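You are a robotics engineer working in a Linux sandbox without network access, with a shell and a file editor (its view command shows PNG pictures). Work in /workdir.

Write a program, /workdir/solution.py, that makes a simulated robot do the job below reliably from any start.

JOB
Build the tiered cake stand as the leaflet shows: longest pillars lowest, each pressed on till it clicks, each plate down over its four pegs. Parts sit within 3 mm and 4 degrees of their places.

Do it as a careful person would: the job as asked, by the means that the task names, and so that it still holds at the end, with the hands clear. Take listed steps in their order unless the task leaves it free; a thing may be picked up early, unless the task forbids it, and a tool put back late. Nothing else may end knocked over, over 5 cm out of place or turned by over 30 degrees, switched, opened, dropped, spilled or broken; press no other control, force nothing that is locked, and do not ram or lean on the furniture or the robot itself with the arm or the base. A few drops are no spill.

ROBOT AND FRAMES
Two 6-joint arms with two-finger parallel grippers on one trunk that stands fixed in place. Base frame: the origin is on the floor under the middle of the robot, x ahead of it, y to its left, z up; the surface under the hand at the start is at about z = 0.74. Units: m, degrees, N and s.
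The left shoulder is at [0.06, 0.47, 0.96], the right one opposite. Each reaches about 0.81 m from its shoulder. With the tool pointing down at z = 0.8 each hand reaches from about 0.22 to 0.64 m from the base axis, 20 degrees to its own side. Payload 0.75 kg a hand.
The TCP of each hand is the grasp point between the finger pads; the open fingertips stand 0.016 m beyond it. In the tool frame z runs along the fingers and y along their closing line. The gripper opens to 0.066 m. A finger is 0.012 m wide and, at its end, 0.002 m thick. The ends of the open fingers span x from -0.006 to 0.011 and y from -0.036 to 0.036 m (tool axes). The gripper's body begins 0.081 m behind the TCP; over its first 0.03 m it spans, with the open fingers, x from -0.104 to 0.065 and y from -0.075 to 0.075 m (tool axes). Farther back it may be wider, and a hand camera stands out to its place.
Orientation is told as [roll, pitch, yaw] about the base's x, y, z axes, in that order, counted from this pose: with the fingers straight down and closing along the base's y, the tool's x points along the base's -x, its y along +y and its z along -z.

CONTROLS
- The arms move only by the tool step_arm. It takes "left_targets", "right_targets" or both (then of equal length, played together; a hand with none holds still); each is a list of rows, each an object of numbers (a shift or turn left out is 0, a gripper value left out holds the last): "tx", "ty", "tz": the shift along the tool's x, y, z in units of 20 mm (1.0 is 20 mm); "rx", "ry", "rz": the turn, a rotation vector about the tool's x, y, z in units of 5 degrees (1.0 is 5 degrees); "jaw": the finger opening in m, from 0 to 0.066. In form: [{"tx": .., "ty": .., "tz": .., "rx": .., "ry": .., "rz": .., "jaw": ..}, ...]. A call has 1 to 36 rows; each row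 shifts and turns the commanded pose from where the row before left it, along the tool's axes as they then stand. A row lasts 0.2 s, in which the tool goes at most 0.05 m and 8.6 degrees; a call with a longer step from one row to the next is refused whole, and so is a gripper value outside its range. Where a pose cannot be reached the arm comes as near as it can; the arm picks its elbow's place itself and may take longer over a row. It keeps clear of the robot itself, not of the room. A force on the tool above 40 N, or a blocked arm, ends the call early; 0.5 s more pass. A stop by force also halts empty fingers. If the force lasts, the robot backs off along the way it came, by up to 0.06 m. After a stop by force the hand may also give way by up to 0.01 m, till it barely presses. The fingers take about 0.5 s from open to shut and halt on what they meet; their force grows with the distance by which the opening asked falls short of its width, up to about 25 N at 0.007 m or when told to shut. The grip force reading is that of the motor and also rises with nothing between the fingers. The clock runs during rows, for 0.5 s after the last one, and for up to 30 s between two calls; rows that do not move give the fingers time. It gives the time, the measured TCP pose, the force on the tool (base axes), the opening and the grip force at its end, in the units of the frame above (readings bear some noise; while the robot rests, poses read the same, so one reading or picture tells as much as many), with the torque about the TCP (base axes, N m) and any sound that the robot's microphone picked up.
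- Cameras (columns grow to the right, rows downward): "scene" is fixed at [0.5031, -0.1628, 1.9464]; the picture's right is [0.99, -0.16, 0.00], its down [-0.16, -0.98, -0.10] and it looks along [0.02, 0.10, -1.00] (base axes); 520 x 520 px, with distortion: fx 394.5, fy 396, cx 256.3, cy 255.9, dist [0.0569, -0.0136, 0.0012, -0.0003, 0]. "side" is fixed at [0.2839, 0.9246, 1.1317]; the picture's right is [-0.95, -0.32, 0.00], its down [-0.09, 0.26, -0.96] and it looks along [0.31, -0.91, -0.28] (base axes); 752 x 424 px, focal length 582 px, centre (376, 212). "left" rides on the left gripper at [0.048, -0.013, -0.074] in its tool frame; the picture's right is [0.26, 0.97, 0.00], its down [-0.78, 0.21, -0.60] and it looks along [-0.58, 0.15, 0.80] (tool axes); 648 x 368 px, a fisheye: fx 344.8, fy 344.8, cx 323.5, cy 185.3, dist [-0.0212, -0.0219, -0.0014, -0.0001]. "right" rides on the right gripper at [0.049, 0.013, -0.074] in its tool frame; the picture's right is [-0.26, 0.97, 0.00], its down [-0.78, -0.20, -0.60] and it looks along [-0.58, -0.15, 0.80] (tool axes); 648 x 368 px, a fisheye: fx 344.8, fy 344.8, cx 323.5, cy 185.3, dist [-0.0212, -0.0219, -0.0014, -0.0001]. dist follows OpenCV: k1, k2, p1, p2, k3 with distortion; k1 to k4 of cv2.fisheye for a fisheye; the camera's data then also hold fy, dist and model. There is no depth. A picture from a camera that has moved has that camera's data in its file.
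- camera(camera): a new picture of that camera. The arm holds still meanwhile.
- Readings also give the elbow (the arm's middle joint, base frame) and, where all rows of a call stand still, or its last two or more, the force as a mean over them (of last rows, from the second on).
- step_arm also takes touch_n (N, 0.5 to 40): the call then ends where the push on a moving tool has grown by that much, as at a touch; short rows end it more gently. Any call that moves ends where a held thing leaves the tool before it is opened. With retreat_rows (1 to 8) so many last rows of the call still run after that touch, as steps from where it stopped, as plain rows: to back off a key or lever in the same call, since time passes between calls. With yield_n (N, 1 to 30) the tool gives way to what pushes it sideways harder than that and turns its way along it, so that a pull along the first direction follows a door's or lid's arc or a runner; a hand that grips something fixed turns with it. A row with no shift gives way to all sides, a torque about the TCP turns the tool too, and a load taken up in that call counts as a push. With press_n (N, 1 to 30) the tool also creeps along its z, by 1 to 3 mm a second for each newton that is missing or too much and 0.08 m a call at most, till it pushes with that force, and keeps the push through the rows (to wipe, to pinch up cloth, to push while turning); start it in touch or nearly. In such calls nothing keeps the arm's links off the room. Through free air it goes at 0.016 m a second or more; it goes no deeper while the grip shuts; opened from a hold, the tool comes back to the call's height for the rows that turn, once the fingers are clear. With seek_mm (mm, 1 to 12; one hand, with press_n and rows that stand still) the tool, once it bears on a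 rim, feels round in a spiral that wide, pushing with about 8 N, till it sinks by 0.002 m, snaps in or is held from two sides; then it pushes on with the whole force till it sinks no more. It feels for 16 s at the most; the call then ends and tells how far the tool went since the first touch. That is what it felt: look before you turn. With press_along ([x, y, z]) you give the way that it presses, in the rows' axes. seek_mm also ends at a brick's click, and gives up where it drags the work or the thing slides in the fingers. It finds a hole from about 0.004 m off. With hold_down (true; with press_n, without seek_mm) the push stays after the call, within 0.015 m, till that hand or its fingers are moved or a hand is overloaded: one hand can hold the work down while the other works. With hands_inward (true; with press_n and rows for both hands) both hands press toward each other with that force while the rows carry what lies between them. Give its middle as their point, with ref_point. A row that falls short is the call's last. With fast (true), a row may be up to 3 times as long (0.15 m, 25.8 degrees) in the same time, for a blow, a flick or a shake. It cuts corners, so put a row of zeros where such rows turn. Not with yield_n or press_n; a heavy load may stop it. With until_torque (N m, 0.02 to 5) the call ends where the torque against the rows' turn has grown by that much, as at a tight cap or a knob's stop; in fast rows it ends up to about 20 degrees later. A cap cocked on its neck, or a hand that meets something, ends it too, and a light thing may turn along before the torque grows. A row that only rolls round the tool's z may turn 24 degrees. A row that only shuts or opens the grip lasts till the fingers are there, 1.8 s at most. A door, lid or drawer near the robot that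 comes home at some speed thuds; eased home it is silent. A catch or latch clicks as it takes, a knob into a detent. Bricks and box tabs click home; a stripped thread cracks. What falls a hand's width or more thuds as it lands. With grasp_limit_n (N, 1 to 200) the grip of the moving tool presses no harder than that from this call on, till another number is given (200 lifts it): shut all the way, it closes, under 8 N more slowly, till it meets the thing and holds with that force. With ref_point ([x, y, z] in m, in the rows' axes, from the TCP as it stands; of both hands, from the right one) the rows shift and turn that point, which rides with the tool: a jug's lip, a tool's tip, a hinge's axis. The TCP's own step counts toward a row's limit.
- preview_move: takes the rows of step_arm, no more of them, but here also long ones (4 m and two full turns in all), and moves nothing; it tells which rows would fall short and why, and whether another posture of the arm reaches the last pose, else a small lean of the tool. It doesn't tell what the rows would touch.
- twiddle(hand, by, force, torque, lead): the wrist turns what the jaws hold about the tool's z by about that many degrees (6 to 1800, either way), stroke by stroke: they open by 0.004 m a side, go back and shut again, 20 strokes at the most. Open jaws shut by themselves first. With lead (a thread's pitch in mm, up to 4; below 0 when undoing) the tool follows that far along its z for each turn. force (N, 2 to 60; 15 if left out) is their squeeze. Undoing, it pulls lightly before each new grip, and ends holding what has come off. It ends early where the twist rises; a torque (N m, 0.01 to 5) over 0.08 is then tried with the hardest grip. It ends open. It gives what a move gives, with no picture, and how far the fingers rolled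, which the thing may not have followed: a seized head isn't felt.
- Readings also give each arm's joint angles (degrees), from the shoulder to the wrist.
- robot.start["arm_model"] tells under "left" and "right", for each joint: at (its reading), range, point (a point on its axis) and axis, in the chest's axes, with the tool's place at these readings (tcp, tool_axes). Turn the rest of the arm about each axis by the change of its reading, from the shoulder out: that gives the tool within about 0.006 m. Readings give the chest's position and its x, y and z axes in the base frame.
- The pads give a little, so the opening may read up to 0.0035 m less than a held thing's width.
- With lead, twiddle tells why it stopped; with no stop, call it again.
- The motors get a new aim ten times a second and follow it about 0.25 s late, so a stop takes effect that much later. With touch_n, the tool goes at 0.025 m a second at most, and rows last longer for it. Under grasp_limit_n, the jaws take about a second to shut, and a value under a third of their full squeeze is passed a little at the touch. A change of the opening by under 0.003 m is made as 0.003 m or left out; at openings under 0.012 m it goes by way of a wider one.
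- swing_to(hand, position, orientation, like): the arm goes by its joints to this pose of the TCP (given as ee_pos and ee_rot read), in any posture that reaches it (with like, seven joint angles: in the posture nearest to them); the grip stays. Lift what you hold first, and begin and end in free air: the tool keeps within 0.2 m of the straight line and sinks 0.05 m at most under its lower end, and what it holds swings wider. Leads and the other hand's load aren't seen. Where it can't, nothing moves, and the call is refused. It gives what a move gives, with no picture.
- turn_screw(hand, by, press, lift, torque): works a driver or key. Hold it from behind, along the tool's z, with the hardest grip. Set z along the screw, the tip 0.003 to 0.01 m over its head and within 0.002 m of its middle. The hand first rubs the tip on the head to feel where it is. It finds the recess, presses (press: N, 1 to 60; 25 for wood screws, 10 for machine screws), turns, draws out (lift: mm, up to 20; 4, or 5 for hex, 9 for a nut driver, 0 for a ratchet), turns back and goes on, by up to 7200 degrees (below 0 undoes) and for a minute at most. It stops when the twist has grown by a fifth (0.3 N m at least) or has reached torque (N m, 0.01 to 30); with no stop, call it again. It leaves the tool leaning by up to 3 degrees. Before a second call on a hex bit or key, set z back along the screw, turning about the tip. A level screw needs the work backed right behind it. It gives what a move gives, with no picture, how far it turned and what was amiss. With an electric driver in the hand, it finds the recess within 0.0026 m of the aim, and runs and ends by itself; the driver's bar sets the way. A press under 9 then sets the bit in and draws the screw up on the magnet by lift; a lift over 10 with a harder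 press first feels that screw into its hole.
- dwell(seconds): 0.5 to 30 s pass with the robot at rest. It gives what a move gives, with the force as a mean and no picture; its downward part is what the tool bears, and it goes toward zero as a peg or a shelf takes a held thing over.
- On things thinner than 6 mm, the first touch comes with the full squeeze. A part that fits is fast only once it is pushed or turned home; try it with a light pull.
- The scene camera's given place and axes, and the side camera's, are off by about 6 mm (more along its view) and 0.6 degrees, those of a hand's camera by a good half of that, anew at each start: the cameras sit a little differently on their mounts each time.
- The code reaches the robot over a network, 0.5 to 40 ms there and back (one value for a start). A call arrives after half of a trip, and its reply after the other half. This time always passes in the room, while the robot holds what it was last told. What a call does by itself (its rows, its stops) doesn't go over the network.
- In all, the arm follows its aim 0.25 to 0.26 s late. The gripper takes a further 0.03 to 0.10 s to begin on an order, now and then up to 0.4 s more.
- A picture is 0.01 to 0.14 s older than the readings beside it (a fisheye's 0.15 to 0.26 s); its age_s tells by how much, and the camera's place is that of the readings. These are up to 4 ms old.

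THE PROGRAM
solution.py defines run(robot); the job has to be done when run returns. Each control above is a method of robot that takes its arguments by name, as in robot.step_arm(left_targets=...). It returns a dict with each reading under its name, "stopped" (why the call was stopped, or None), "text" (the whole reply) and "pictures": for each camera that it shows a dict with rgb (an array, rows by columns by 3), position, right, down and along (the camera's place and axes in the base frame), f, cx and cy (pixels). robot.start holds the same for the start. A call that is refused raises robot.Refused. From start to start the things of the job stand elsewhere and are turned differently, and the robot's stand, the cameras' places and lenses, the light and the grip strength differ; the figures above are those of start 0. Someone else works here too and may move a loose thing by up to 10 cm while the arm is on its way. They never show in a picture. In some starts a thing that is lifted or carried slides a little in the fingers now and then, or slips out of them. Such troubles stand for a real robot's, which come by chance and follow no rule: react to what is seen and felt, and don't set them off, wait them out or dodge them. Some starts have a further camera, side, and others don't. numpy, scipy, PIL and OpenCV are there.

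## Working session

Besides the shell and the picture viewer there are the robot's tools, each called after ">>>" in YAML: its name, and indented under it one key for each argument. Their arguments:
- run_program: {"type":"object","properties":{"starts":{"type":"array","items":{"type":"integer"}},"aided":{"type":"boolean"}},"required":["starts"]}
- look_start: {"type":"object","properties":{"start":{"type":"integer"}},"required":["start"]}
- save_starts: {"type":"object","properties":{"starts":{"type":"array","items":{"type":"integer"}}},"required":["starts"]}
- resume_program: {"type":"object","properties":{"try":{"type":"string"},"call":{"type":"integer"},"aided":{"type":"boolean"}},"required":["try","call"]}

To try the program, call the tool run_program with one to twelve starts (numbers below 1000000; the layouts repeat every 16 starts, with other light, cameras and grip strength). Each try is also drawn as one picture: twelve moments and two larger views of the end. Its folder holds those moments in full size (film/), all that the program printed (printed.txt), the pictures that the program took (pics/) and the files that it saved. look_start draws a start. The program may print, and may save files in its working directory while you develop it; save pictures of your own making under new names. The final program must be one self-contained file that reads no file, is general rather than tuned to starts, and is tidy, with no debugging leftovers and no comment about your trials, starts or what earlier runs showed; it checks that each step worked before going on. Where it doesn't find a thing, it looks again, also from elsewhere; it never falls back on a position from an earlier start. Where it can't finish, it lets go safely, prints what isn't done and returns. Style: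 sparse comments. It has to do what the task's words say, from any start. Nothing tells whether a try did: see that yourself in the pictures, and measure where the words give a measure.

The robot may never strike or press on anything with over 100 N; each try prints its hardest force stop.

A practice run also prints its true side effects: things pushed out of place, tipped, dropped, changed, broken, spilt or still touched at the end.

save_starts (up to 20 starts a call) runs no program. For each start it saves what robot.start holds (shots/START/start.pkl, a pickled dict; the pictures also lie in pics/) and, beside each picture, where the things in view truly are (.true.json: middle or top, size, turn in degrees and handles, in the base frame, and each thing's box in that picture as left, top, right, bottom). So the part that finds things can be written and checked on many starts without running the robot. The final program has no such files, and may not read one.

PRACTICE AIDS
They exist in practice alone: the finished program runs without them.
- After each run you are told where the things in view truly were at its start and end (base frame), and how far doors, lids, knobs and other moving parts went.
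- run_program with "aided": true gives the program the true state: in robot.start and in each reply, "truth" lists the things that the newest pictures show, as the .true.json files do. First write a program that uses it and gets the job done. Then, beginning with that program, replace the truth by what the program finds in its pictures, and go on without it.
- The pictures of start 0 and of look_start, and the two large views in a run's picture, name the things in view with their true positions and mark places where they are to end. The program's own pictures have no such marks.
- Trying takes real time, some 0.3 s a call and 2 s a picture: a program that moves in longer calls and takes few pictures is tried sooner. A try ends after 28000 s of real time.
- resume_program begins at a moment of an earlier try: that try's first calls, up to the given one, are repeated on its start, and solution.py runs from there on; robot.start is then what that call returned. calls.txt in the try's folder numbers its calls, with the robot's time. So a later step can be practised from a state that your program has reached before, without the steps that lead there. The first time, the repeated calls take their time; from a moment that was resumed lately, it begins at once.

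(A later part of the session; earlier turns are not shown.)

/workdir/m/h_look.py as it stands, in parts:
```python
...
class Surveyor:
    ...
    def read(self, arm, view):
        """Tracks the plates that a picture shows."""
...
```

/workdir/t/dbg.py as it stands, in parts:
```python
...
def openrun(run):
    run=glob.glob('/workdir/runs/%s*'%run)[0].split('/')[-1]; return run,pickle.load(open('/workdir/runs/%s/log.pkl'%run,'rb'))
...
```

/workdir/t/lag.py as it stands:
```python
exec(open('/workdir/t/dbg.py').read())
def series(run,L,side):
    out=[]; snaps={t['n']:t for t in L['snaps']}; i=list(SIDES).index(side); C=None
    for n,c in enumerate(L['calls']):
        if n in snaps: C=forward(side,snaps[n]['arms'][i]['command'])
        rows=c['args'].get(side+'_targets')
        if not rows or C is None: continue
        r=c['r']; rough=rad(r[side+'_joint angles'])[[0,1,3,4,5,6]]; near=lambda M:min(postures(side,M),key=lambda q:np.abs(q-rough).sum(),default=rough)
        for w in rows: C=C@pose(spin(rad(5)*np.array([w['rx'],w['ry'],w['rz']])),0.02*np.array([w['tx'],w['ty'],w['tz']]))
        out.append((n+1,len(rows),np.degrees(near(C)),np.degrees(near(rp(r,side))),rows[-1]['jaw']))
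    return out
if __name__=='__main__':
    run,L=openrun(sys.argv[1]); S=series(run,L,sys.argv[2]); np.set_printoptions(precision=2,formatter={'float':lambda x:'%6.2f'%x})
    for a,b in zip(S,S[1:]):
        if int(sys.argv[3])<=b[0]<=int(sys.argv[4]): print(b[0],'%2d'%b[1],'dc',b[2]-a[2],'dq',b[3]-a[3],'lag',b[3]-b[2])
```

```bash
cd /workdir; cat > t/lag2.py <<'E'
__name__='x'; exec(open('/workdir/t/lag.py').read())
run,L=openrun('015'); S=series(run,L,'left'); np.set_printoptions(precision=2,formatter={'float':lambda x:'%6.2f'%x})
for n,k,c,q,j in S:
    if 295<=n<=317:
        r=L['calls'][n-1]['r']; a=np.array(r['left_joint angles'])[[0,1,3,4,5,6]]
        print(n,'read',a,'ik-read',q-a,'lag',a-c,r['clock'])
E
python3 t/lag2.py
```

```text
295 read [  7.90  39.90  74.30  40.70  64.30  83.10] ik-read [  0.02  -0.02  -0.03   0.00   0.03   0.03] lag [ -0.05   2.24   1.00  -0.13  -0.12  -0.34] 510.9
297 read [ 41.90  51.60  35.80  25.10  63.80 132.80] ik-read [  0.03  -0.04   0.05  -0.10   0.02   0.12] lag [  0.38  -0.60   2.96  -0.17  -0.99  -0.48] 514.5
298 read [ 41.40  52.70  40.00  26.70  60.10 129.90] ik-read [  0.03   0.12  -0.22  -0.08   0.22   0.09] lag [  0.13   0.03   1.39  -0.39  -0.50  -0.38] 516.2
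300 read [ 41.30  51.90  41.40  27.50  58.80 129.30] ik-read [  0.03   0.09  -0.14  -0.03   0.07   0.03] lag [  0.03   1.98   1.50  -0.07  -0.29  -0.26] 517.3
301 read [ 41.30  51.90  40.20  27.00  58.90 129.40] ik-read [  0.01  -0.03  -0.00  -0.04  -0.00   0.04] lag [  0.24   2.05   1.32  -0.07  -0.19  -0.16] 518.2
302 read [ 41.30  51.90  42.10  27.60  58.00 128.60] ik-read [ -0.04   0.09  -0.16  -0.06   0.13   0.14] lag [  0.14   0.14   2.09   0.32  -1.04  -0.96] 519.1
303 read [ 41.30  51.70  41.70  27.30  58.90 129.20] ik-read [ -0.04   0.01  -0.11   0.05   0.11  -0.04] lag [  0.00   1.85   2.47   0.32  -0.96  -0.55] 520.0
304 read [ 41.30  51.70  41.00  26.60  59.00 129.30] ik-read [  0.02  -0.05   0.03  -0.13  -0.07   0.12] lag [ -0.14  -0.08   2.30  -0.13  -0.59  -0.45] 521.0
305 read [ 41.30  52.20  42.10  27.70  56.90 128.00] ik-read [  0.01   0.11  -0.27  -0.05   0.25   0.11] lag [ -0.23  -0.14   1.04  -0.04  -0.55  -0.16] 523.1
306 read [ 41.30  52.20  42.10  27.80  56.90 127.90] ik-read [ -0.00   0.11  -0.26  -0.14   0.24   0.19] lag [ -0.23  -0.58   0.73   1.39  -0.94  -0.26] 524.2
307 read [ 41.50  52.00  42.20  26.70  56.90 128.30] ik-read [  0.02  -0.00   0.01  -0.04   0.07   0.06] lag [ -0.04  -1.21   0.53   1.63  -1.32   0.13] 525.5
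308 read [ 41.60  52.00  42.10  26.60  57.00 128.40] ik-read [ -0.02   0.09  -0.14  -0.13   0.10   0.09] lag [ -0.02   0.71   1.96   0.27  -0.83  -0.40] 526.8
309 read [ 41.60  52.00  39.90  25.90  59.20 129.50] ik-read [  0.01  -0.02  -0.03  -0.02   0.06   0.06] lag [ -0.02   1.85   1.83  -0.24  -0.23  -0.57] 528.1
310 read [ 41.60  51.90  40.10  26.70  59.30 129.40] ik-read [ -0.01   0.10  -0.10   0.01   0.05   0.08] lag [  0.10   1.79   1.41  -0.21  -0.49  -0.67] 529.2
312 read [ 41.60  51.20  42.60  26.70  57.60 129.10] ik-read [ -0.03  -0.06   0.16   0.04  -0.12   0.00] lag [ -0.07   2.16   1.08  -0.20   0.03  -0.46] 530.2
313 read [ 41.60  51.00  43.20  27.10  56.60 129.10] ik-read [  0.00   0.00  -0.06  -0.12   0.08   0.15] lag [ -0.13   2.16   1.56   0.20  -0.64  -0.82] 531.2
314 read [ 41.60  50.90  42.30  26.90  57.50 129.50] ik-read [  0.05   0.10  -0.13  -0.18   0.07   0.22] lag [ -0.16   2.14   1.47  -0.07  -0.36  -0.42] 532.1
315 read [ 41.60  50.90  42.80  27.00  57.00 129.30] ik-read [  0.04  -0.05   0.11  -0.09  -0.09   0.09] lag [ -0.16   2.21   1.04   0.02  -0.42  -0.42] 533.0
316 read [ 41.80  51.00  43.20  26.80  56.60 129.30] ik-read [  0.01  -0.03  -0.05  -0.05   0.03   0.16] lag [  0.04   0.18   1.44  -0.13  -0.93  -0.42] 534.0
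317 read [ 41.70  51.60  44.50  27.40  55.50 127.90] ik-read [ -0.03   0.06  -0.21  -0.05   0.16   0.09] lag [  0.10   0.44   0.80  -0.12  -0.31  -0.30] 535.9
```

```bash
cd /workdir; ls; wc -l m/*; cat m/a_geom.py m/b_parts.py
```

```text
m
pics
runs
shots
solution.py
src
start0
t
v
   190 m/a_geom.py
    71 m/b_parts.py
   254 m/c_view.py
   162 m/d_track.py
   194 m/e_pillars.py
   191 m/f_arm.py
   305 m/g_plan.py
    32 m/g_table.py
   215 m/h_look.py
   341 m/i_job.py
    36 m/z_dev.py
  1991 total
"""Builds the tiered cake stand.

The hand cameras track the plates, which also calibrates the soft arms as they work. Each part is
looked at again just before it is taken, and each step is checked before the next one begins.
"""
import functools
import itertools
from collections import namedtuple

import cv2
import numpy as np
from scipy import ndimage
from scipy.spatial.transform import Rotation

rad = np.radians
norm = np.linalg.norm
UP = np.array([0.0, 0.0, 1.0])
DOWN_POSE = np.diag([-1.0, 1.0, -1.0])
TABLE = 0.740


class Trouble(Exception):
    """A step did not work."""


# ---------------------------------------------------------------- geometry

def rot(axis, angle):
    c, s = np.cos(angle), np.sin(angle)
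    i, j = (axis + 1) % 3, (axis + 2) % 3
    R = np.eye(3)
    R[i, i], R[j, j], R[j, i], R[i, j] = c, c, s, -s
    return R


def spin(vector):
    return cv2.Rodrigues(np.array(vector, float))[0]


def turn_between(A, B):
    """The rotation vector that takes pose A to pose B, in A's axes."""
    return Rotation.from_matrix(A[:3, :3].T @ B[:3, :3]).as_rotvec()


def pose(R=None, p=(0, 0, 0)):
    M = np.eye(4)
    M[:3, 3] = p
    if R is not None:
        M[:3, :3] = R
    return M


def inverse(M):
    return pose(M[:3, :3].T, -M[:3, :3].T @ M[:3, 3])


def moved(M, shift):
    return pose(M[:3, :3], M[:3, 3] + shift)


def apply(M, points):
    return np.asarray(points) @ M[:3, :3].T + M[:3, 3]


def unit(v):
    return v / (norm(v, axis=-1, keepdims=True) + 1e-12)


def ring(radius, count, z=0.0, phase=0.0):
    a = phase + np.arange(count) * 2 * np.pi / count
    return np.stack([radius * np.cos(a), radius * np.sin(a), np.full(count, z)], 1)


def along(axis, p):
    """A pose at p whose z is the given axis."""
    z = unit(np.asarray(axis, float))
    x = unit(np.cross([0, 1, 0] if abs(z[2]) > 0.7 else UP, z))
    return pose(np.stack([x, np.cross(z, x), z], 1), p)


def twists(axes, points):
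    axes = np.asarray(axes, float)
    return np.hstack([np.cross(points, axes), axes]).T


def free_twists(axes, point):
    """Three shifts along and three turns about the given axes."""
    return np.hstack([np.vstack([axes.T, np.zeros((3, 3))]), twists(axes, point)])


def cylinder_gaps(points, cylinders):
    """Signed distances, points by cylinders (rows of foot, axis, length, radius)."""
    foot, axis, length, radius = cylinders[:, :3], cylinders[:, 3:6], cylinders[:, 6], cylinders[:, 7]
    h = points @ axis.T - (foot * axis).sum(1)
    square = (points ** 2).sum(1)[:, None] - 2 * points @ foot.T + (foot ** 2).sum(1)
    out = np.sqrt(np.maximum(square - h * h, 0)) - radius
    past = np.maximum(-h, h - length)
    return np.hypot(np.maximum(out, 0), np.maximum(past, 0)) + np.minimum(np.maximum(out, past), 0)


def cylinder_hits(eye, rays, cylinders):
    """How far each ray goes before it meets a cylinder."""
    if not len(cylinders):
        return np.full(len(rays), np.inf)
    offset, axis = eye - cylinders[:, :3], cylinders[:, 3:6]
    h, dh = (offset * axis).sum(1), rays @ axis.T + 1e-9
    a, b = np.maximum(1 - dh * dh, 1e-9), rays @ offset.T - h * dh
    root = b * b - a * ((offset ** 2).sum(1) - h * h - cylinders[:, 7] ** 2)
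    half = np.sqrt(np.maximum(root, 0))
    ends = -h / dh, (cylinders[:, 6] - h) / dh
    near = np.maximum((-b - half) / a, np.minimum(*ends))
    far = np.minimum((-b + half) / a, np.maximum(*ends))
    return np.where((root > 0) & (near < far) & (near > 0), near, np.inf).min(1)


# ---------------------------------------------------------------- the arms' build

UPPER_ARM, ELBOW_BEND, FOREARM, HAND = 0.30583, rad(11.21), 0.3, 0.1998
JOINT_LOW = rad([-172, -101, 24, -172, -102, -172])
JOINT_HIGH = rad([172, 67, 175, 172, 123, 172])
SIDES = {"right": 1, "left": -1}


def shoulder(side):
    return np.array([0.06, -0.47 * SIDES[side], 0.96])


def chain(side, q):
    """The tool's pose, and each joint's axis and a point on it."""
    s, top = SIDES[side], shoulder(side)
    upper = rot(2, s * q[0]) @ rot(1, q[1])
    elbow = top + upper @ [np.sin(ELBOW_BEND), 0, np.cos(ELBOW_BEND)] * UPPER_ARM
    fore = upper @ rot(1, q[2])
    wrist = elbow + fore[:, 2] * FOREARM
    rolled = fore @ rot(2, s * q[3])
    hand = rolled @ rot(1, q[4]) @ rot(2, s * q[5])
    axes = np.array([s * UP, upper[:, 1], upper[:, 1], s * fore[:, 2], rolled[:, 1], s * hand[:, 2]])
    return pose(hand, wrist + hand[:, 2] * HAND), axes, np.array([top, top, elbow, wrist, wrist, wrist])


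def forward(side, q):
    return chain(side, q)[0]


def postures(side, M):
    """The joint angles that give a tool pose, one set for each flip of the wrist."""
    s = SIDES[side]
    w = M[:3, 3] - M[:3, 2] * HAND - shoulder(side)
    c = (w @ w - UPPER_ARM ** 2 - FOREARM ** 2) / (2 * UPPER_ARM * FOREARM)
    if abs(c) > 1:
        return []
    bend, yaw = np.arccos(c), np.arctan2(w[1], w[0])
    lean = np.arctan2(np.hypot(w[0], w[1]), w[2]) - np.arctan2(FOREARM * np.sin(bend), UPPER_ARM + FOREARM * c)
    W = (rot(2, yaw) @ rot(1, lean + bend)).T @ M[:3, :3]
    return [np.array([s * yaw, lean - ELBOW_BEND, bend + ELBOW_BEND, s * np.arctan2(k * W[1, 2], k * W[0, 2]),
                      k * np.arccos(np.clip(W[2, 2], -1, 1)), s * np.arctan2(k * W[2, 1], -k * W[2, 0])])
            for k in (1, -1)]


def weight_torques(side, q, load=0.0):
    M, axes, points = chain(side, q)
    top, elbow, wrist = points[1:4]
    masses = [(0.8, 0.3 * top + 0.7 * elbow), (0.73, 0.4 * elbow + 0.6 * wrist),
              (0.72, apply(M, [-0.01, 0, -0.13])), (load, M[:3, 3])]
    torques = np.zeros(6)
    for last, (mass, centre) in zip((2, 3, 6, 6), masses):
        lever = centre - points[:last]
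        torques[:last] += 9.81 * mass * (lever[:, 0] * axes[:last, 1] - lever[:, 1] * axes[:last, 0])
    return torques


def tool_axes(heading, tilt, roll):
    """Fingers tilted from straight down toward a heading; with roll 0 the camera is underneath."""
    return rot(2, heading) @ rot(1, -tilt) @ DOWN_POSE @ rot(2, roll)


def heading_of(M):
    return np.arctan2(M[1, 2], M[0, 2])


FINGER_X = 0.0034


def finger_hulls(jaw):
    """Corners of each finger's wedge and knuckle, in the tool's axes."""
    wedge = [(0.005, 0.002, 0.016), (0.0185, 0.023, -0.043)]
    knuckle = [(0.0185, 0.023, -0.043), (0.026, 0.024, -0.049), (0.028, 0.024, -0.057), (0.021, 0.028, -0.075)]
    return [np.array([(FINGER_X + sx * x, sy * (jaw / 2 + outer * y), z)
                      for x, y, z in part for sx in (1, -1) for outer in (0, 1)])
            for part in (wedge, knuckle) for sy in (1, -1)]


# ---------------------------------------------------------------- the parts

PEG_RADIUS, PEG_HEIGHT, KNOB_RADIUS, KNOB_HEIGHT, COLLAR, SHAFT = 0.0045, 0.010, 0.009, 0.016, 0.012, 0.0088
PILLAR_NAMES = "long", "medium", "short"
PILLAR_BODY = 0.074, 0.060, 0.046
Shape = namedtuple("Shape", "name radius white thickness holes pegs knob")
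SHAPES = (Shape("base", 0.120, 0.1158, 0.018, 0, 0.072, 0),
          Shape("large plate", 0.098, 0.0938, 0.006, 0.072, 0.054, KNOB_HEIGHT),
          Shape("medium plate", 0.078, 0.0738, 0.006, 0.054, 0.036, KNOB_HEIGHT),
          Shape("small plate", 0.058, 0.0538, 0.006, 0.036, 0, 0.038))


def upright(M, pieces):
    """Cylinder rows for pieces (x, y, bottom, top, radius) of a part at pose M."""
    pieces = np.array(pieces, float)
    return np.column_stack([apply(M, pieces[:, :3]), np.tile(M[:3, 2], (len(pieces), 1)),
                            pieces[:, 3] - pieces[:, 2], pieces[:, 4]])


class Pillar:
    """Its pose lies in the middle of its foot, with z toward its peg."""

    def __init__(self, tier, M):
        self.tier, self.M, self.mass, self.moves = tier, M, 0.02, 0

    @property
    def body(self):
        return PILLAR_BODY[self.tier]

    @property
    def middle(self):
        return apply(self.M, UP * self.body / 2)

    @property
    def standing(self):
        return abs(self.M[2, 2]) > 0.7

    def cylinders(self, M=None):
        top = self.body
        return upright(self.M if M is None else M,
                       [(0, 0, 0, top - 0.001, SHAFT), (0, 0, 0, 0.003, COLLAR),
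                        (0, 0, top - 0.0035, top - 0.0006, COLLAR - 0.0002), (0, 0, top - 0.001, top + 0.0062, 0.0037)])


class Plate:
    """Its pose lies in the middle of its top face; holes lie on its axes, pegs between them."""

    def __init__(self, level):
        self.level, self.shape, self.M = level, SHAPES[level], None
        self.mass = 15 * self.shape.radius ** 2
        self.holes = ring(self.shape.holes, 4 if self.shape.holes else 0)
        self.pegs = ring(self.shape.pegs, 4 if self.shape.pegs else 0, phase=np.pi / 4)
        self.filled = set()
        self.placed, self.seat = level == 0, None
        self.turn_known = False

    def pillars(self):
        return [Pillar(self.level, self.M @ pose(p=self.pegs[i])) for i in sorted(self.filled)]

    def cylinders(self, M=None):
        shape = self.shape
        pieces = [(0, 0, -shape.thickness, 0, shape.radius)]
        pieces += [(x, y, 0, PEG_HEIGHT, PEG_RADIUS) for x, y, _ in self.pegs]
        pieces += [(0, 0, 0, shape.knob, KNOB_RADIUS)] if shape.knob else []
        return upright(self.M if M is None else M, pieces)


def solids(things):
    return np.vstack([np.zeros((0, 8))] + [thing.cylinders() for thing in things])
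```

```bash
cd /workdir; cat m/f_arm.py
```

```text
# ---------------------------------------------------------------- moving the arms

STIFFNESS = np.array([43, 265, 227, 10, 37, 10.0])
SAFE_LOW, SAFE_HIGH = rad([-100, -70, 29, -150, 13, -170]), rad([100, 65.5, 150, 150, 120, 170])
PARKED = rad([-20, 0, 70, 0, 100, 0])
WIDE = 0.066


class Link:
    """The robot, its latest readings and the sounds heard."""

    def __init__(self, robot):
        self.robot, self.readings, self.heard = robot, robot.start, ""

    def call(self, control, **arguments):
        self.readings = getattr(self.robot, control)(**arguments)
        self.heard += str(self.readings.get("heard") or "")
        LOG.call(control, arguments, self.readings)  # DEV
        return self.readings["stopped"]

    def picture(self, camera):
        reply = self.robot.camera(camera=camera)
        LOG.call("camera", dict(camera=camera), reply)  # DEV
        return View(reply["pictures"][camera])

    def tool(self, side):
        turn = Rotation.from_euler("xyz", self.readings[side + "_ee_rot"], degrees=True)
        return pose(turn.as_matrix() @ DOWN_POSE, self.readings[side + "_ee_pos"])


def row_between(A, B):
    step = np.r_[(inverse(A) @ B)[:3, 3] / 0.02, np.degrees(turn_between(A, B)) / 5]
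    return dict(zip(("tx", "ty", "tz", "rx", "ry", "rz"), map(float, step)))


class Arm:
    """Steers by joint angles, allowing for the joints' errors, friction and give."""

    def __init__(self, link, tracker, side):
        self.link, self.tracker, self.side = link, tracker, side
        self.command = self.q
        self.lags = rad([[-0.2, -0.25, -0.4, -0.1, -0.05, -0.1], [0.05, 1.25, 0.25, 0.3, 0.3, 0.1]])
        self.pushing, self.in_step = np.zeros(6), False
        self.jaw = WIDE
        self.part, self.hold = None, None
        self.lens = View(link.robot.start["pictures"][side])

    def posture(self, M):
        """The joint readings that go with a pose read from the motors."""
        rough = rad(self.link.readings[self.side + "_joint angles"])[[0, 1, 3, 4, 5, 6]]
        return min(postures(self.side, M), key=lambda q: np.abs(q - rough).sum(), default=rough)

    @property
    def q(self):
        return self.posture(self.link.tool(self.side))

    @property
    def opening(self):
        return self.link.readings[self.side + "_opening"]

    @property
    def load(self):
        return self.part.mass if self.part else 0.0

    def tool_at(self, q):
        return self.tracker.slack(self.side, forward(self.side, q + self.tracker.joint_error(self.side, q, self.load)))

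    @property
    def tool(self):
        return self.tool_at(self.q)

    def solve(self, M, leeway=0.0):
        """The joint readings at which the tool truly has this pose, or None."""
        for q in postures(self.side, self.tracker.slack(self.side, M, -1))[:1]:
            q = q - self.tracker.joint_error(self.side, q, self.load)
            if np.all(q > SAFE_LOW - leeway) and np.all(q < SAFE_HIGH + leeway):
                return q
        return None

    def give(self, q, force):
        """How far beyond q the joints must be sent for the tool to push with this force."""
        M, axes, points = chain(self.side, q)
        return np.cross(axes, M[:3, 3] - points) @ (force + 9.81 * self.load * UP) / STIFFNESS

    def send(self, aims, speed=0.04, **options):
        rows = []
        for aim in aims:
            aim = np.clip(aim, JOINT_LOW + rad(0.5), JOINT_HIGH - rad(0.5))
            for count in itertools.count(1):
                poses = [forward(self.side, q) for q in np.linspace(self.command, aim, count + 1)]
                steps = [row_between(A, B) for A, B in zip(poses, poses[1:])]
                sizes = np.array([list(step.values()) for step in steps])
                if norm(sizes[:, :3], axis=1).max() * 0.02 < speed and norm(sizes[:, 3:], axis=1).max() < 1.65:
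                    break
            rows += [dict(step, jaw=float(self.jaw)) for step in steps]
            self.command = aim
        for first in range(0, len(rows), 36):
            stopped = self.link.call("step_arm", **{self.side + "_targets": rows[first:first + 36]}, **options)
            if stopped:
                self.command, self.pushing, self.in_step = self.q - self.lags.mean(0), np.zeros(6), False
                raise Trouble("the %s arm was stopped: %s" % (self.side, stopped))

    def get_in_step(self):
        """Rows are relative, so after a stop the commanded pose has to be set outright."""
        if not self.in_step:
            M = forward(self.side, self.command)
            angles = Rotation.from_matrix(M[:3, :3] @ DOWN_POSE).as_euler("xyz", degrees=True)
            self.in_step = not self.link.call("swing_to", hand=self.side, position=M[:3, 3].tolist(), orientation=angles.tolist(),
                                              like=np.insert(np.degrees(self.command), 2, 0).tolist())

    def follow(self, path, force=np.zeros(3), rest=2, speed=0.04, learn=True):
        """Takes the joints along a path. A joint trails its aim by a lag that depends on the way it goes."""
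        at = self.q
        lag, way, aims = at - self.command + self.pushing, np.zeros(6), []
        for goal in path:
            turning = np.abs(goal - at) > rad([0.02, 0.02, 0.03, 0.08, 0.06, 0.15])
            way = np.where(turning, np.sign(goal - at), way)
            lag = np.where(turning, np.where(way > 0, *self.lags), lag)
            at = np.where(turning, goal, at)
            self.pushing = self.give(at, force)
            aims.append(at - lag + self.pushing)
        self.send(aims + aims[-1:] * rest, speed)
        if learn:
            miss = np.clip(self.q - at, -rad(0.8), rad(0.8)) * np.abs(way)
            self.lags += miss * np.where([way > 0, way < 0], 0.9, 0.45)

    def line_to(self, M, step=0.008):
        start = self.tool
        shift, turn = M[:3, 3] - start[:3, 3], turn_between(start, M)
        count = int(np.ceil(max(norm(shift) / step, norm(turn) / rad(4), 1)))
        path = [self.solve(pose(start[:3, :3] @ spin(turn * t), start[:3, 3] + shift * t), rad(4))
                for t in np.arange(1, count + 1) / count]
        if any(q is None for q in path) or np.abs(np.diff([self.q] + path, axis=0)).max() > rad(25):
            raise Trouble("the %s arm cannot go there" % self.side)
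        return path

    def glide(self, M, step=0.008, **options):
        self.follow(self.line_to(M, step), **options)

    def trim(self, M, tolerance=0.0007, point=np.zeros(3)):
        """Closes in on a pose until a point of the tool is where it should be."""
        for _ in range(5):
            if norm((apply(self.tool, point) - apply(M, point)) * [1, 1, 0.5]) < tolerance:
                break
            self.glide(M, rest=1)

    def press(self, forces):
        """Pushes straight down with each force in turn, yielding the depth reached after each."""
        start, q, command, steer = self.tool[:3, 3], self.q, self.command, np.zeros(6)
        M, axes, points = chain(self.side, q)
        slopes = twists(axes, points - M[:3, 3])
        for force in forces:
            steer += 0.7 * np.linalg.solve(slopes, np.r_[(start - self.tool[:3, 3])[:2], np.zeros(4)])
            self.send([command - force * slopes[2] / STIFFNESS + steer] * 3)
            yield start[2] - self.tool[2, 3]

    def relax(self):
        """Lets go of all push without moving."""
        self.pushing = np.zeros(6)
        self.send([self.q - self.lags.mean(0)] * 2, speed=0.015)

    def set_jaw(self, jaw):
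        self.jaw = jaw
        self.send([self.command])

    def grip(self, part):
        """Notes how a part lies in the hand; a pillar's own axes are turned to face the fingers."""
        self.part, self.hold = part, inverse(part.M) @ self.tool
        if isinstance(part, Pillar):
            self.hold = pose(rot(2, -heading_of(self.hold))) @ self.hold

    @property
    def carried(self):
        return self.tool @ inverse(self.hold)

    def picture(self):
        view = self.link.picture(self.side)
        view.side, view.jaw, view.load = self.side, self.opening, self.load
        view.q = self.posture(view.M @ inverse(self.tracker.mounts[self.side]))
        return view

    def field(self):
        """What the camera can see past the fingers and their load, as a view in the tool's axes."""
        self.lens.M = self.tracker.mount(self.side)
        self.lens.hide_fingers(np.eye(4), self.opening if self.part else WIDE, 14)
        self.lens.free[:12] = 0
        if self.part:
            self.lens.hide(self.part.cylinders(inverse(self.hold)))
        return self.lens
```

```bash
cd /workdir; cat m/i_job.py m/z_dev.py
```

```text
# ---------------------------------------------------------------- the job

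HOPS = np.vstack([np.zeros((2, 3)), ring(0.0025, 6), ring(0.0045, 8, phase=0.4)])
ANY_SEAT = {50: 0, 55: 0, 45: 0, 60: 0.5}
PATIENCE = 10


class Builder(Surveyor):
    def __init__(self, robot):
        super().__init__(robot)
        self.stale, self.wary, self.drags = list(self.arms), True, 0
        self.origin = None

    def nearest_first(self, point):
        return sorted(self.arms, key=lambda arm: norm(point - shoulder(arm.side)))

    def lower_onto(self, arm, M, jaw):
        """Brings the open fingers straight down around a part."""
        arm.jaw = jaw
        self.swing_over(arm, M)
        for height in (0.06, 0.025, 0):
            goal = moved(M, UP * height)
            if arm.tool[2, 3] > goal[2, 3] + 0.008 or not height:
                arm.glide(goal)
            else:
                goal[2, 3] = arm.tool[2, 3]
            LOG.miss(arm, goal)  # DEV
            arm.trim(goal, 0.0015 if height else 0.001)
            LOG.miss(arm, goal)  # DEV
            if norm(arm.tool[:3, 3] - goal[:3, 3]) > 0.004:
                raise Trouble("something is in the way of the %s hand" % arm.side)

    def close_on(self, arm, width):
        arm.set_jaw(0)
        LOG.say("  closed", arm.opening)  # DEV
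        if not width - 0.0065 < arm.opening < width + 0.003:
            raise Trouble("the %s hand did not get a proper hold" % arm.side)

    def take(self, plan):
        arm, part = plan.arm, plan.part
        hold = inverse(part.M) @ plan.pick.M
        LOG.say("take", arm.side, getattr(part, "tier", "plate"), "cost %.1f" % plan.cost, part.M[:3, 3].round(3), "angle %.0f" % np.degrees(np.arccos(-hold[2, 2])), plan.pick.jaw, "stage" if plan.rest is not None else "")  # DEV
        arm.jaw = WIDE
        if isinstance(part, Plate):
            self.swing_over(arm, plan.pick.M)
            self.locate(arm, part, [self.look(arm)], 0.002)
            width = 2 * KNOB_RADIUS + 0.002
        else:
            if not self.confirm(arm, part, plan.pick.M) and self.wary:
                self.wary = False
                raise Trouble("something new lies beside a pillar")
            width = part.body + 0.008 if abs(hold[2, 1]) > 0.7 else 2 * SHAFT + 0.002
        self.lower_onto(arm, part.M @ hold, plan.pick.jaw)
        self.close_on(arm, width)
        arm.grip(part)
        self.origin, self.wary = part.M, True
        if part in self.world.loose:
            self.world.loose.remove(part)
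        self.rise(arm)

    def let_go(self, arm, jaw):
        arm.relax()
        if arm.part:
            arm.part.M = arm.carried
        part, arm.part = arm.part, None
        arm.set_jaw(jaw)
        return part

    def set_down(self, arm, M, jaw):
        """Lowers the load until it rests, and lets go."""
        self.swing_over(arm, M)
        arm.glide(moved(M, 0.012 * UP))
        arm.trim(moved(M, 0.012 * UP), 0.002)
        arm.glide(moved(M, -0.002 * UP), 0.004, learn=False)
        for depth in (0.005, 0.008, 0.011, 0.014):
            before = arm.tool[2, 3]
            arm.glide(moved(M, -depth * UP), learn=False)
            LOG.miss(arm, M)  # DEV
            if before - arm.tool[2, 3] < 0.0012:
                break
        return self.let_go(arm, jaw)

    def lay(self, arm, rests):
        for rest in rests:
            drop = self.world.lay_down(arm, arm.part, arm.hold, rest)
            if drop.M is not None:
                pillar = self.set_down(arm, drop.M, drop.jaw)
                pillar.M = along(pillar.M[:3, 2] * [1, 1, 0], [*pillar.M[:2, 3], rest[2, 3]])
                self.world.loose.append(pillar)
                return self.rise(arm)
        raise Trouble("there is no place to lay a pillar")

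    def stage(self, plan):
        self.take(plan)
        self.lay(plan.arm, [plan.rest])

    def clear_site(self):
        """Moves one pillar that the base would run into or that the stand would hem in, if there is one."""
        world, base = self.world, self.plates[0].M[:3, 3]
        for pillar in world.loose:
            if min(norm(pillar.middle - world.site), norm(pillar.middle - base)) < 0.22:
                arm = self.nearest_first(pillar.middle)[0]
                way = upright(pose(), [(*(base + t * (world.site - base))[:2], TABLE, TRAY + 0.02, SHAPES[0].radius) for t in (0.5, 1)])
                hit = (cylinder_gaps(apply(pillar.M, np.outer([0, 0.5, 1], UP * pillar.body)), way).min() < COLLAR + 0.008
                       and norm(world.site - base) > 0.01)
                later = world.direct_plan(arm, pillar, world.outlook(pillar.tier), ANY_SEAT)
                if hit or (later.cost > 4 and later.cost > world.direct_plan(arm, pillar, solids([]), ANY_SEAT).cost + 1) or (
                        later.cost > 4 and cylinder_gaps(pillar.middle[None], world.outlook(0)).min() < 0.07):
                    plan = world.staging_plan(arm, pillar, arm, ANY_SEAT)
                    if plan.part and not getattr(pillar, "cleared", False):
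                        pillar.cleared = True
                        self.stage(plan)
                        return True
        return False

    def drag_base(self):
        """Draws the base by a peg toward the site."""
        base = self.plates[0]
        shift = (self.world.site - base.M[:3, 3]) * [1, 1, 0]
        shift /= np.ceil(norm(shift) / 0.055)
        self.drags += 1
        plan = cheapest([self.world.drag_plan(arm, shift) for arm in self.arms], NO_PLAN)
        if plan.part is None:
            return
        arm, hold = plan.arm, inverse(base.M) @ plan.pick.M
        LOG.say("drag", arm.side, shift.round(3), "cost %.1f" % plan.cost)  # DEV
        arm.jaw = WIDE
        self.swing_over(arm, plan.pick.M)
        self.locate(arm, base, [self.look(arm)], 0.002, hold[:3, 3])
        self.lower_onto(arm, base.M @ hold, plan.pick.jaw)
        self.close_on(arm, 2 * PEG_RADIUS + 0.001)
        start = arm.tool
        for part in np.linspace(0, 1, 4)[1:]:
            arm.glide(moved(start, shift * part), 0.004, force=3 * unit(shift), learn=False, rest=1)
            LOG.miss(arm, moved(start, shift * part))  # DEV
        self.let_go(arm, plan.pick.jaw)
        self.tracker.expect(base, moved(base.M, (arm.tool - start)[:3, 3] * [1, 1, 0]), 0.012, 0.0005, rad(0.1), 0.5)
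        base.turn_known = False
        self.rise(arm)
        arm.jaw = WIDE
        self.locate(arm, base, [], 0.002)

    def plan_pillar(self):
        world = self.world
        pillars = [pillar for pillar in world.loose if pillar.tier == world.top.level]
        if not pillars:
            raise Trouble("no %s pillar is to be found" % PILLAR_NAMES[world.top.level])
        for world.squeeze in (0, 0.002, 0.004):
            best, seats = NO_PLAN, {}
            for arm in self.nearest_first(np.mean([pillar.middle for pillar in pillars], 0)):
                seats[arm] = world.seat_costs(arm)
                for pillar in pillars:
                    best = world.direct_plan(arm, pillar, world.obstacles(pillar), seats[arm], best)
                if best.cost < min(seats[arm].values()) + 2.5 < np.inf:
                    return best
            setter = next((arm for arm in seats if min(seats[arm].values()) < 8), min(seats, key=lambda arm: min(seats[arm].values())))
            neighbours = [other for other in world.loose if other not in pillars
                          and min(norm(other.middle - pillar.middle) for pillar in pillars) < 0.09]
            for group, seat_costs, extra in ((pillars, seats[setter], 1), (neighbours, ANY_SEAT, 6)):
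                for pillar in group if best.cost > extra else ():
                    if pillar.moves < 3:
                        plan = world.staging_plan(self.nearest_first(pillar.middle)[0], pillar, setter, seat_costs)
                        best = cheapest([plan._replace(cost=plan.cost + extra + 2 * pillar.moves)], best)
            if best.part and min(seats[setter].values()) < np.inf:
                return best
        raise Trouble("no %s pillar can be brought to its peg" % PILLAR_NAMES[world.top.level])

    def check_hold(self, arm):
        """Looks at how the pillar lies in the fingers."""
        view = self.look(arm)
        arm.part.M = arm.carried
        share, before = fit_held(arm.part, view), arm.hold
        if share < 0.3:
            raise Trouble("the pillar does not lie in the hand as it should")
        arm.grip(arm.part)
        LOG.say("  held %d share %.2f angle %.1f" % (len(LOG.calls), share, np.degrees(np.arccos(-arm.hold[2, 2]))), arm.part.notes, "foot", ((inverse(arm.hold) - inverse(before))[:3, 3] * 1e3).round(1))  # DEV
        return view

    def set_pillar(self, arm):
        top, index, seat = self.world.top, self.world.next_peg(arm), self.world.seat(arm, arm.hold)
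        if seat.M is None:
            raise Trouble("the %s arm cannot bring the pillar to its peg" % arm.side)

        def over_peg(shift):
            return pose(rot(2, heading_of(seat.M)), apply(top.M, top.pegs[index]) + shift) @ arm.hold

        self.swing_over(arm, seat.M)
        if len(self.locate(arm, top, [self.check_hold(arm)], 0.0015, top.pegs[index])) > 1:
            self.swing_over(arm, over_peg(0))
        self.link.heard = ""
        for hop in HOPS:
            arm.glide(over_peg(hop + 0.017 * UP))
            self.check_hold(arm)
            arm.trim(over_peg(hop + 0.015 * UP), 0.0005, inverse(arm.hold)[:3, 3])
            LOG.miss(arm, over_peg(hop + 0.015 * UP))  # DEV
            arm.glide(over_peg(hop - 0.001 * UP), 0.003, learn=False)
            LOG.miss(arm, over_peg(hop))  # DEV
            height = arm.tool[2, 3] - over_peg(0)[2, 3]
            for depth in arm.press((4, 8, 12, 15, 18, 21, 24)):
                LOG.say("   press h %.1f" % ((height - depth) * 1e3), self.link.heard, arm.opening)  # DEV
                if "snap" in self.link.heard or not -0.005 < height - depth < 0.0055:
                    break
            self.tracker.loosen(top, 0.0007, rad(0.4))
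            if "snap" in self.link.heard:
                self.let_go(arm, seat.jaw)
                top.filled.add(index)
                return self.rise(arm)
            arm.relax()
            arm.glide(moved(arm.tool, 0.012 * UP), learn=False)
        raise Trouble("a pillar would not click onto its peg")

    def mount_pillar(self):
        plan = self.plan_pillar()
        if plan.rest is None:
            self.take(plan)
            self.set_pillar(plan.arm)
        else:
            plan.part.moves += 1
            self.stage(plan)

    def check_plate(self, arm):
        """Looks at how the plate hangs in the fingers."""
        plate, view = arm.part, arm.picture()
        self.tracker.begin(view)
        self.tracker.expect(plate, arm.carried, 0.0015, 0.0015, rad(2), rad(2))
        shown, before = self.tracker.track(view, plate, solids([])), arm.hold
        if shown:
            arm.grip(plate)
        D = inverse(arm.hold) @ before  # DEV
        LOG.say("  hang", len(LOG.calls), shown, getattr(view, "note", None), ((inverse(arm.hold) - inverse(before))[:3, 3] * 1e3).round(1), np.degrees(turn_between(inverse(before), inverse(arm.hold))).round(1))  # DEV
        return shown

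    def mount_plate(self, plate):
        world, below = self.world, self.world.top
        for world.squeeze in (0, 0.002, 0.004):
            plan = cheapest([world.plate_plan(arm, plate) for arm in self.arms], NO_PLAN)
            if plan.part:
                break
        else:
            raise Trouble("the %s is out of reach" % plate.shape.name)
        arm, hold = plan.arm, inverse(plate.M) @ plan.pick.M
        index = int(np.argmin([world.home_cost(arm, arm.solve(plan.pick.M), home @ hold) for home in world.homes(plate)]))

        def home(shift=0):
            return moved(world.homes(plate)[index], shift) @ arm.hold

        arm.jaw = WIDE
        self.swing_over(arm, moved(world.homes(plate)[index] @ hold, 0.02 * UP))
        self.locate(arm, below, [self.look(arm)], 0.001, below.pegs[0])
        self.take(plan._replace(pick=plan.pick._replace(M=plate.M @ hold)))
        self.check_plate(arm)
        self.swing_over(arm, home())
        for hop in HOPS:
            arm.glide(home(hop + 0.015 * UP))
            self.check_plate(arm)
            arm.trim(home(hop + 0.013 * UP), 0.0005)
            LOG.miss(arm, home(hop + 0.013 * UP))  # DEV
            arm.glide(home(hop - 0.001 * UP), 0.003, learn=False)
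            LOG.miss(arm, home(hop))  # DEV
            height = arm.tool[2, 3] - home()[2, 3]
            for depth in arm.press((3, 6)):
                LOG.say("   press h %.1f" % ((height - depth) * 1e3), self.link.heard, arm.opening)  # DEV
            if abs(height - depth) < 0.003:
                break
            arm.relax()
            arm.glide(moved(arm.tool, 0.01 * UP), learn=False)
        else:
            raise Trouble("the %s would not go over its pegs" % plate.shape.name)
        self.let_go(arm, 0.044)
        M = world.homes(plate)[index]
        plate.placed, plate.seat = True, inverse(below.M) @ M
        self.tracker.expect(plate, M, 0.0015, 0.003, rad(2), rad(1.5))
        self.rise(arm)
        arm.jaw = WIDE
        self.locate(arm, plate, [], 0.002)
        LOG.say("  plate lies", ((plate.M - M)[:3, 3] * 1e3).round(1), np.degrees(turn_between(M, plate.M)).round(1))  # DEV
        self.tracker.expect(plate, pose(rot(2, np.arctan2(plate.M[1, 0], plate.M[0, 0])), [*plate.M[:2, 3], M[2, 3]]), 0.001, 0.0005, rad(0.15), rad(0.5))

    def recover(self):
        """Frees the hands after a step went wrong."""
        for arm in self.arms:
            if arm.part and arm.opening < 0.006:
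                arm.part = None
            if not arm.part and arm.jaw == 0:
                self.let_go(arm, min(arm.opening + 0.022, WIDE))
            if np.abs(arm.q - PARKED).max() > rad(6):
                self.stale = [arm]
                self.rise(arm)
            if isinstance(arm.part, Pillar):
                arm.part.M = arm.carried
                self.lay(arm, [rest for _, rest in self.world.rests(arm, arm.part, arm, ANY_SEAT)])
            elif arm.part:
                plate = self.set_down(arm, self.origin @ arm.hold, 0.044)
                self.tracker.expect(plate, self.origin, 0.005, 0.002, rad(0.3), rad(5))
                self.rise(arm)
            arm.jaw = WIDE
        self.stale = self.stale or list(self.arms)

    def step(self):
        world, top = self.world, self.world.top
        if self.stale:
            self.survey(self.stale)
            if any(self.missing()) and len(self.stale) == 1:
                self.survey([arm for arm in self.arms if arm not in self.stale])
            self.stale, world.site = [], self.plates[0].M[:3, 3] if self.plates[0].filled else world.best_site()
            LOG.say("missing", self.missing(), "site", world.site.round(3), (world.site - self.plates[0].M[:3, 3]).round(3))  # DEV
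        elif len(top.filled) == 4:
            self.mount_plate(world.spare[0])
        elif self.plates[0].filled or not self.clear_site():
            if not self.plates[0].filled and self.drags < 4 and norm((world.site - top.M[:3, 3])[:2]) > 0.012:
                self.drag_base()
            else:
                self.mount_pillar()

    def build(self):
        troubles, shaken = 0, False
        while self.world.spare and troubles < PATIENCE:
            try:
                LOG.snap(self, "step")  # DEV
                if shaken:
                    self.recover()
                shaken = False
                self.step()
            except (Trouble, self.link.robot.Refused) as trouble:
                print("Trying again:", trouble)
                LOG.trouble(trouble)  # DEV
                troubles, shaken = troubles + 1, True
        if shaken:
            self.recover()
        for arm in self.arms:
            self.park(arm)


def run(robot):
    builder = Builder(robot)
    LOG.start(builder)  # DEV
    try:  # DEV
        builder.build()
    finally: LOG.save()  # DEV
import pickle, os, time, copy, traceback  # DEV
class Log:  # DEV
    def __init__(s): s.calls=[]; s.snaps=[]; s.lines=[]; s.t0=time.process_time(); s.first=0; s.stop=None  # DEV
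    def call(s,control,args,r):  # DEV
        r=dict(r); r['pictures']={k:{a:b for a,b in v.items() if a!='rgb'} for k,v in (r.get('pictures') or {}).items()}  # DEV
        s.calls.append(dict(name=control,args=args,r=r))  # DEV
    quiet=False  # DEV
    def say(s,*a): s.quiet or s.lines.append(' '.join(map(str,a)).replace('np.float64','').replace('np.int64',''))  # DEV
    def miss(s,arm,M): s.say('    miss',len(s.calls),((arm.tool-M)[:3,3]*1e3).round(1),'%.1f'%np.degrees(norm(turn_between(arm.tool,M))))  # DEV
    def trouble(s,t):  # DEV
        s.say('TROUBLE',len(s.calls),t); s.ntrouble=getattr(s,'ntrouble',0)+1  # DEV
        if s.ntrouble>=OPT.get('troubles',99): raise SystemExit  # DEV
    def snap(s,b,kind):  # DEV
        def part(p): return None if p is None else (('plate',p.level) if isinstance(p,Plate) else dict(vars(p)))  # DEV
        st=dict(kind=kind,n=len(s.calls),x=b.tracker.x,P=b.tracker.P,mounts=b.tracker.mounts,plates=[{k:v for k,v in vars(p).items() if k!='shape'} for p in b.plates],loose=[dict(vars(p)) for p in b.world.loose],world={k:v for k,v in vars(b.world).items() if k not in('plates','loose','table')},arms=[dict({k:v for k,v in vars(a).items() if k not in('link','tracker','lens','part')},part=part(a.part)) for a in b.arms],job={k:v for k,v in vars(b).items() if k not in('link','tracker','plates','world','arms','stale')},stale=[a.side for a in getattr(b,'stale',[])])  # DEV
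        s.snaps.append(copy.deepcopy(st)); s.table=vars(b.world.table) if b.world.table else None  # DEV
        if kind=='step':  # DEV
            s.say('STEP',len(s.calls),'clock',b.link.readings['clock'],'cpu %.0f'%(time.process_time()-s.t0)); s.save()  # DEV
            if sum(t['kind']=='step' for t in s.snaps)>OPT.get('steps',999): raise SystemExit  # DEV
    def restore(s,b,st,table):  # DEV
        st=copy.deepcopy(st); b.tracker.x,b.tracker.P,b.tracker.mounts=st['x'],st['P'],st['mounts']  # DEV
        def pillar(d): p=Pillar(d['tier'],d['M']); vars(p).update(d); return p  # DEV
        for p,d in zip(b.plates,st['plates']): vars(p).update(d)  # DEV
        b.world.loose=[pillar(d) for d in st['loose']]; vars(b.world).update(st['world']); vars(b).update(st['job']); b.stale=[a for a in b.arms if a.side in st['stale']]  # DEV
        if table: b.world.table=Table.__new__(Table); vars(b.world.table).update(table)  # DEV
        for a,d in zip(b.arms,st['arms']): vars(a).update(d); a.part=None if d['part'] is None else b.plates[d['part'][1]] if isinstance(d['part'],tuple) else pillar(d['part'])  # DEV
    def start(s,b):  # DEV
        s.begin=dict(b.link.robot.start,pictures={k:{a:c for a,c in v.items() if a!='rgb'} for k,v in b.link.robot.start['pictures'].items()})  # DEV
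        if OPT.get('resume'):  # DEV
            L=pickle.load(open('/workdir/runs/%s/log.pkl'%OPT['resume'][0],'rb')); n=OPT['resume'][1]  # DEV
            s.restore(b,[t for t in L['snaps'] if t['n']==n and t['kind']=='step'][0],L['table']); s.calls=L['calls'][:n]; s.first=n; s.begin=L['begin']  # DEV
            b.link.readings=[c['r'] for c in s.calls if c['name']!='camera'][-1]  # DEV
    def save(s):  # DEV
        pickle.dump(dict(calls=s.calls,snaps=s.snaps,table=getattr(s,'table',None),begin=s.begin,first=s.first),open('log.pkl','wb')); open('log.txt','w').write('\n'.join(s.lines)+'\n')  # DEV
LOG=Log()  # DEV
OPT={}  # DEV
```

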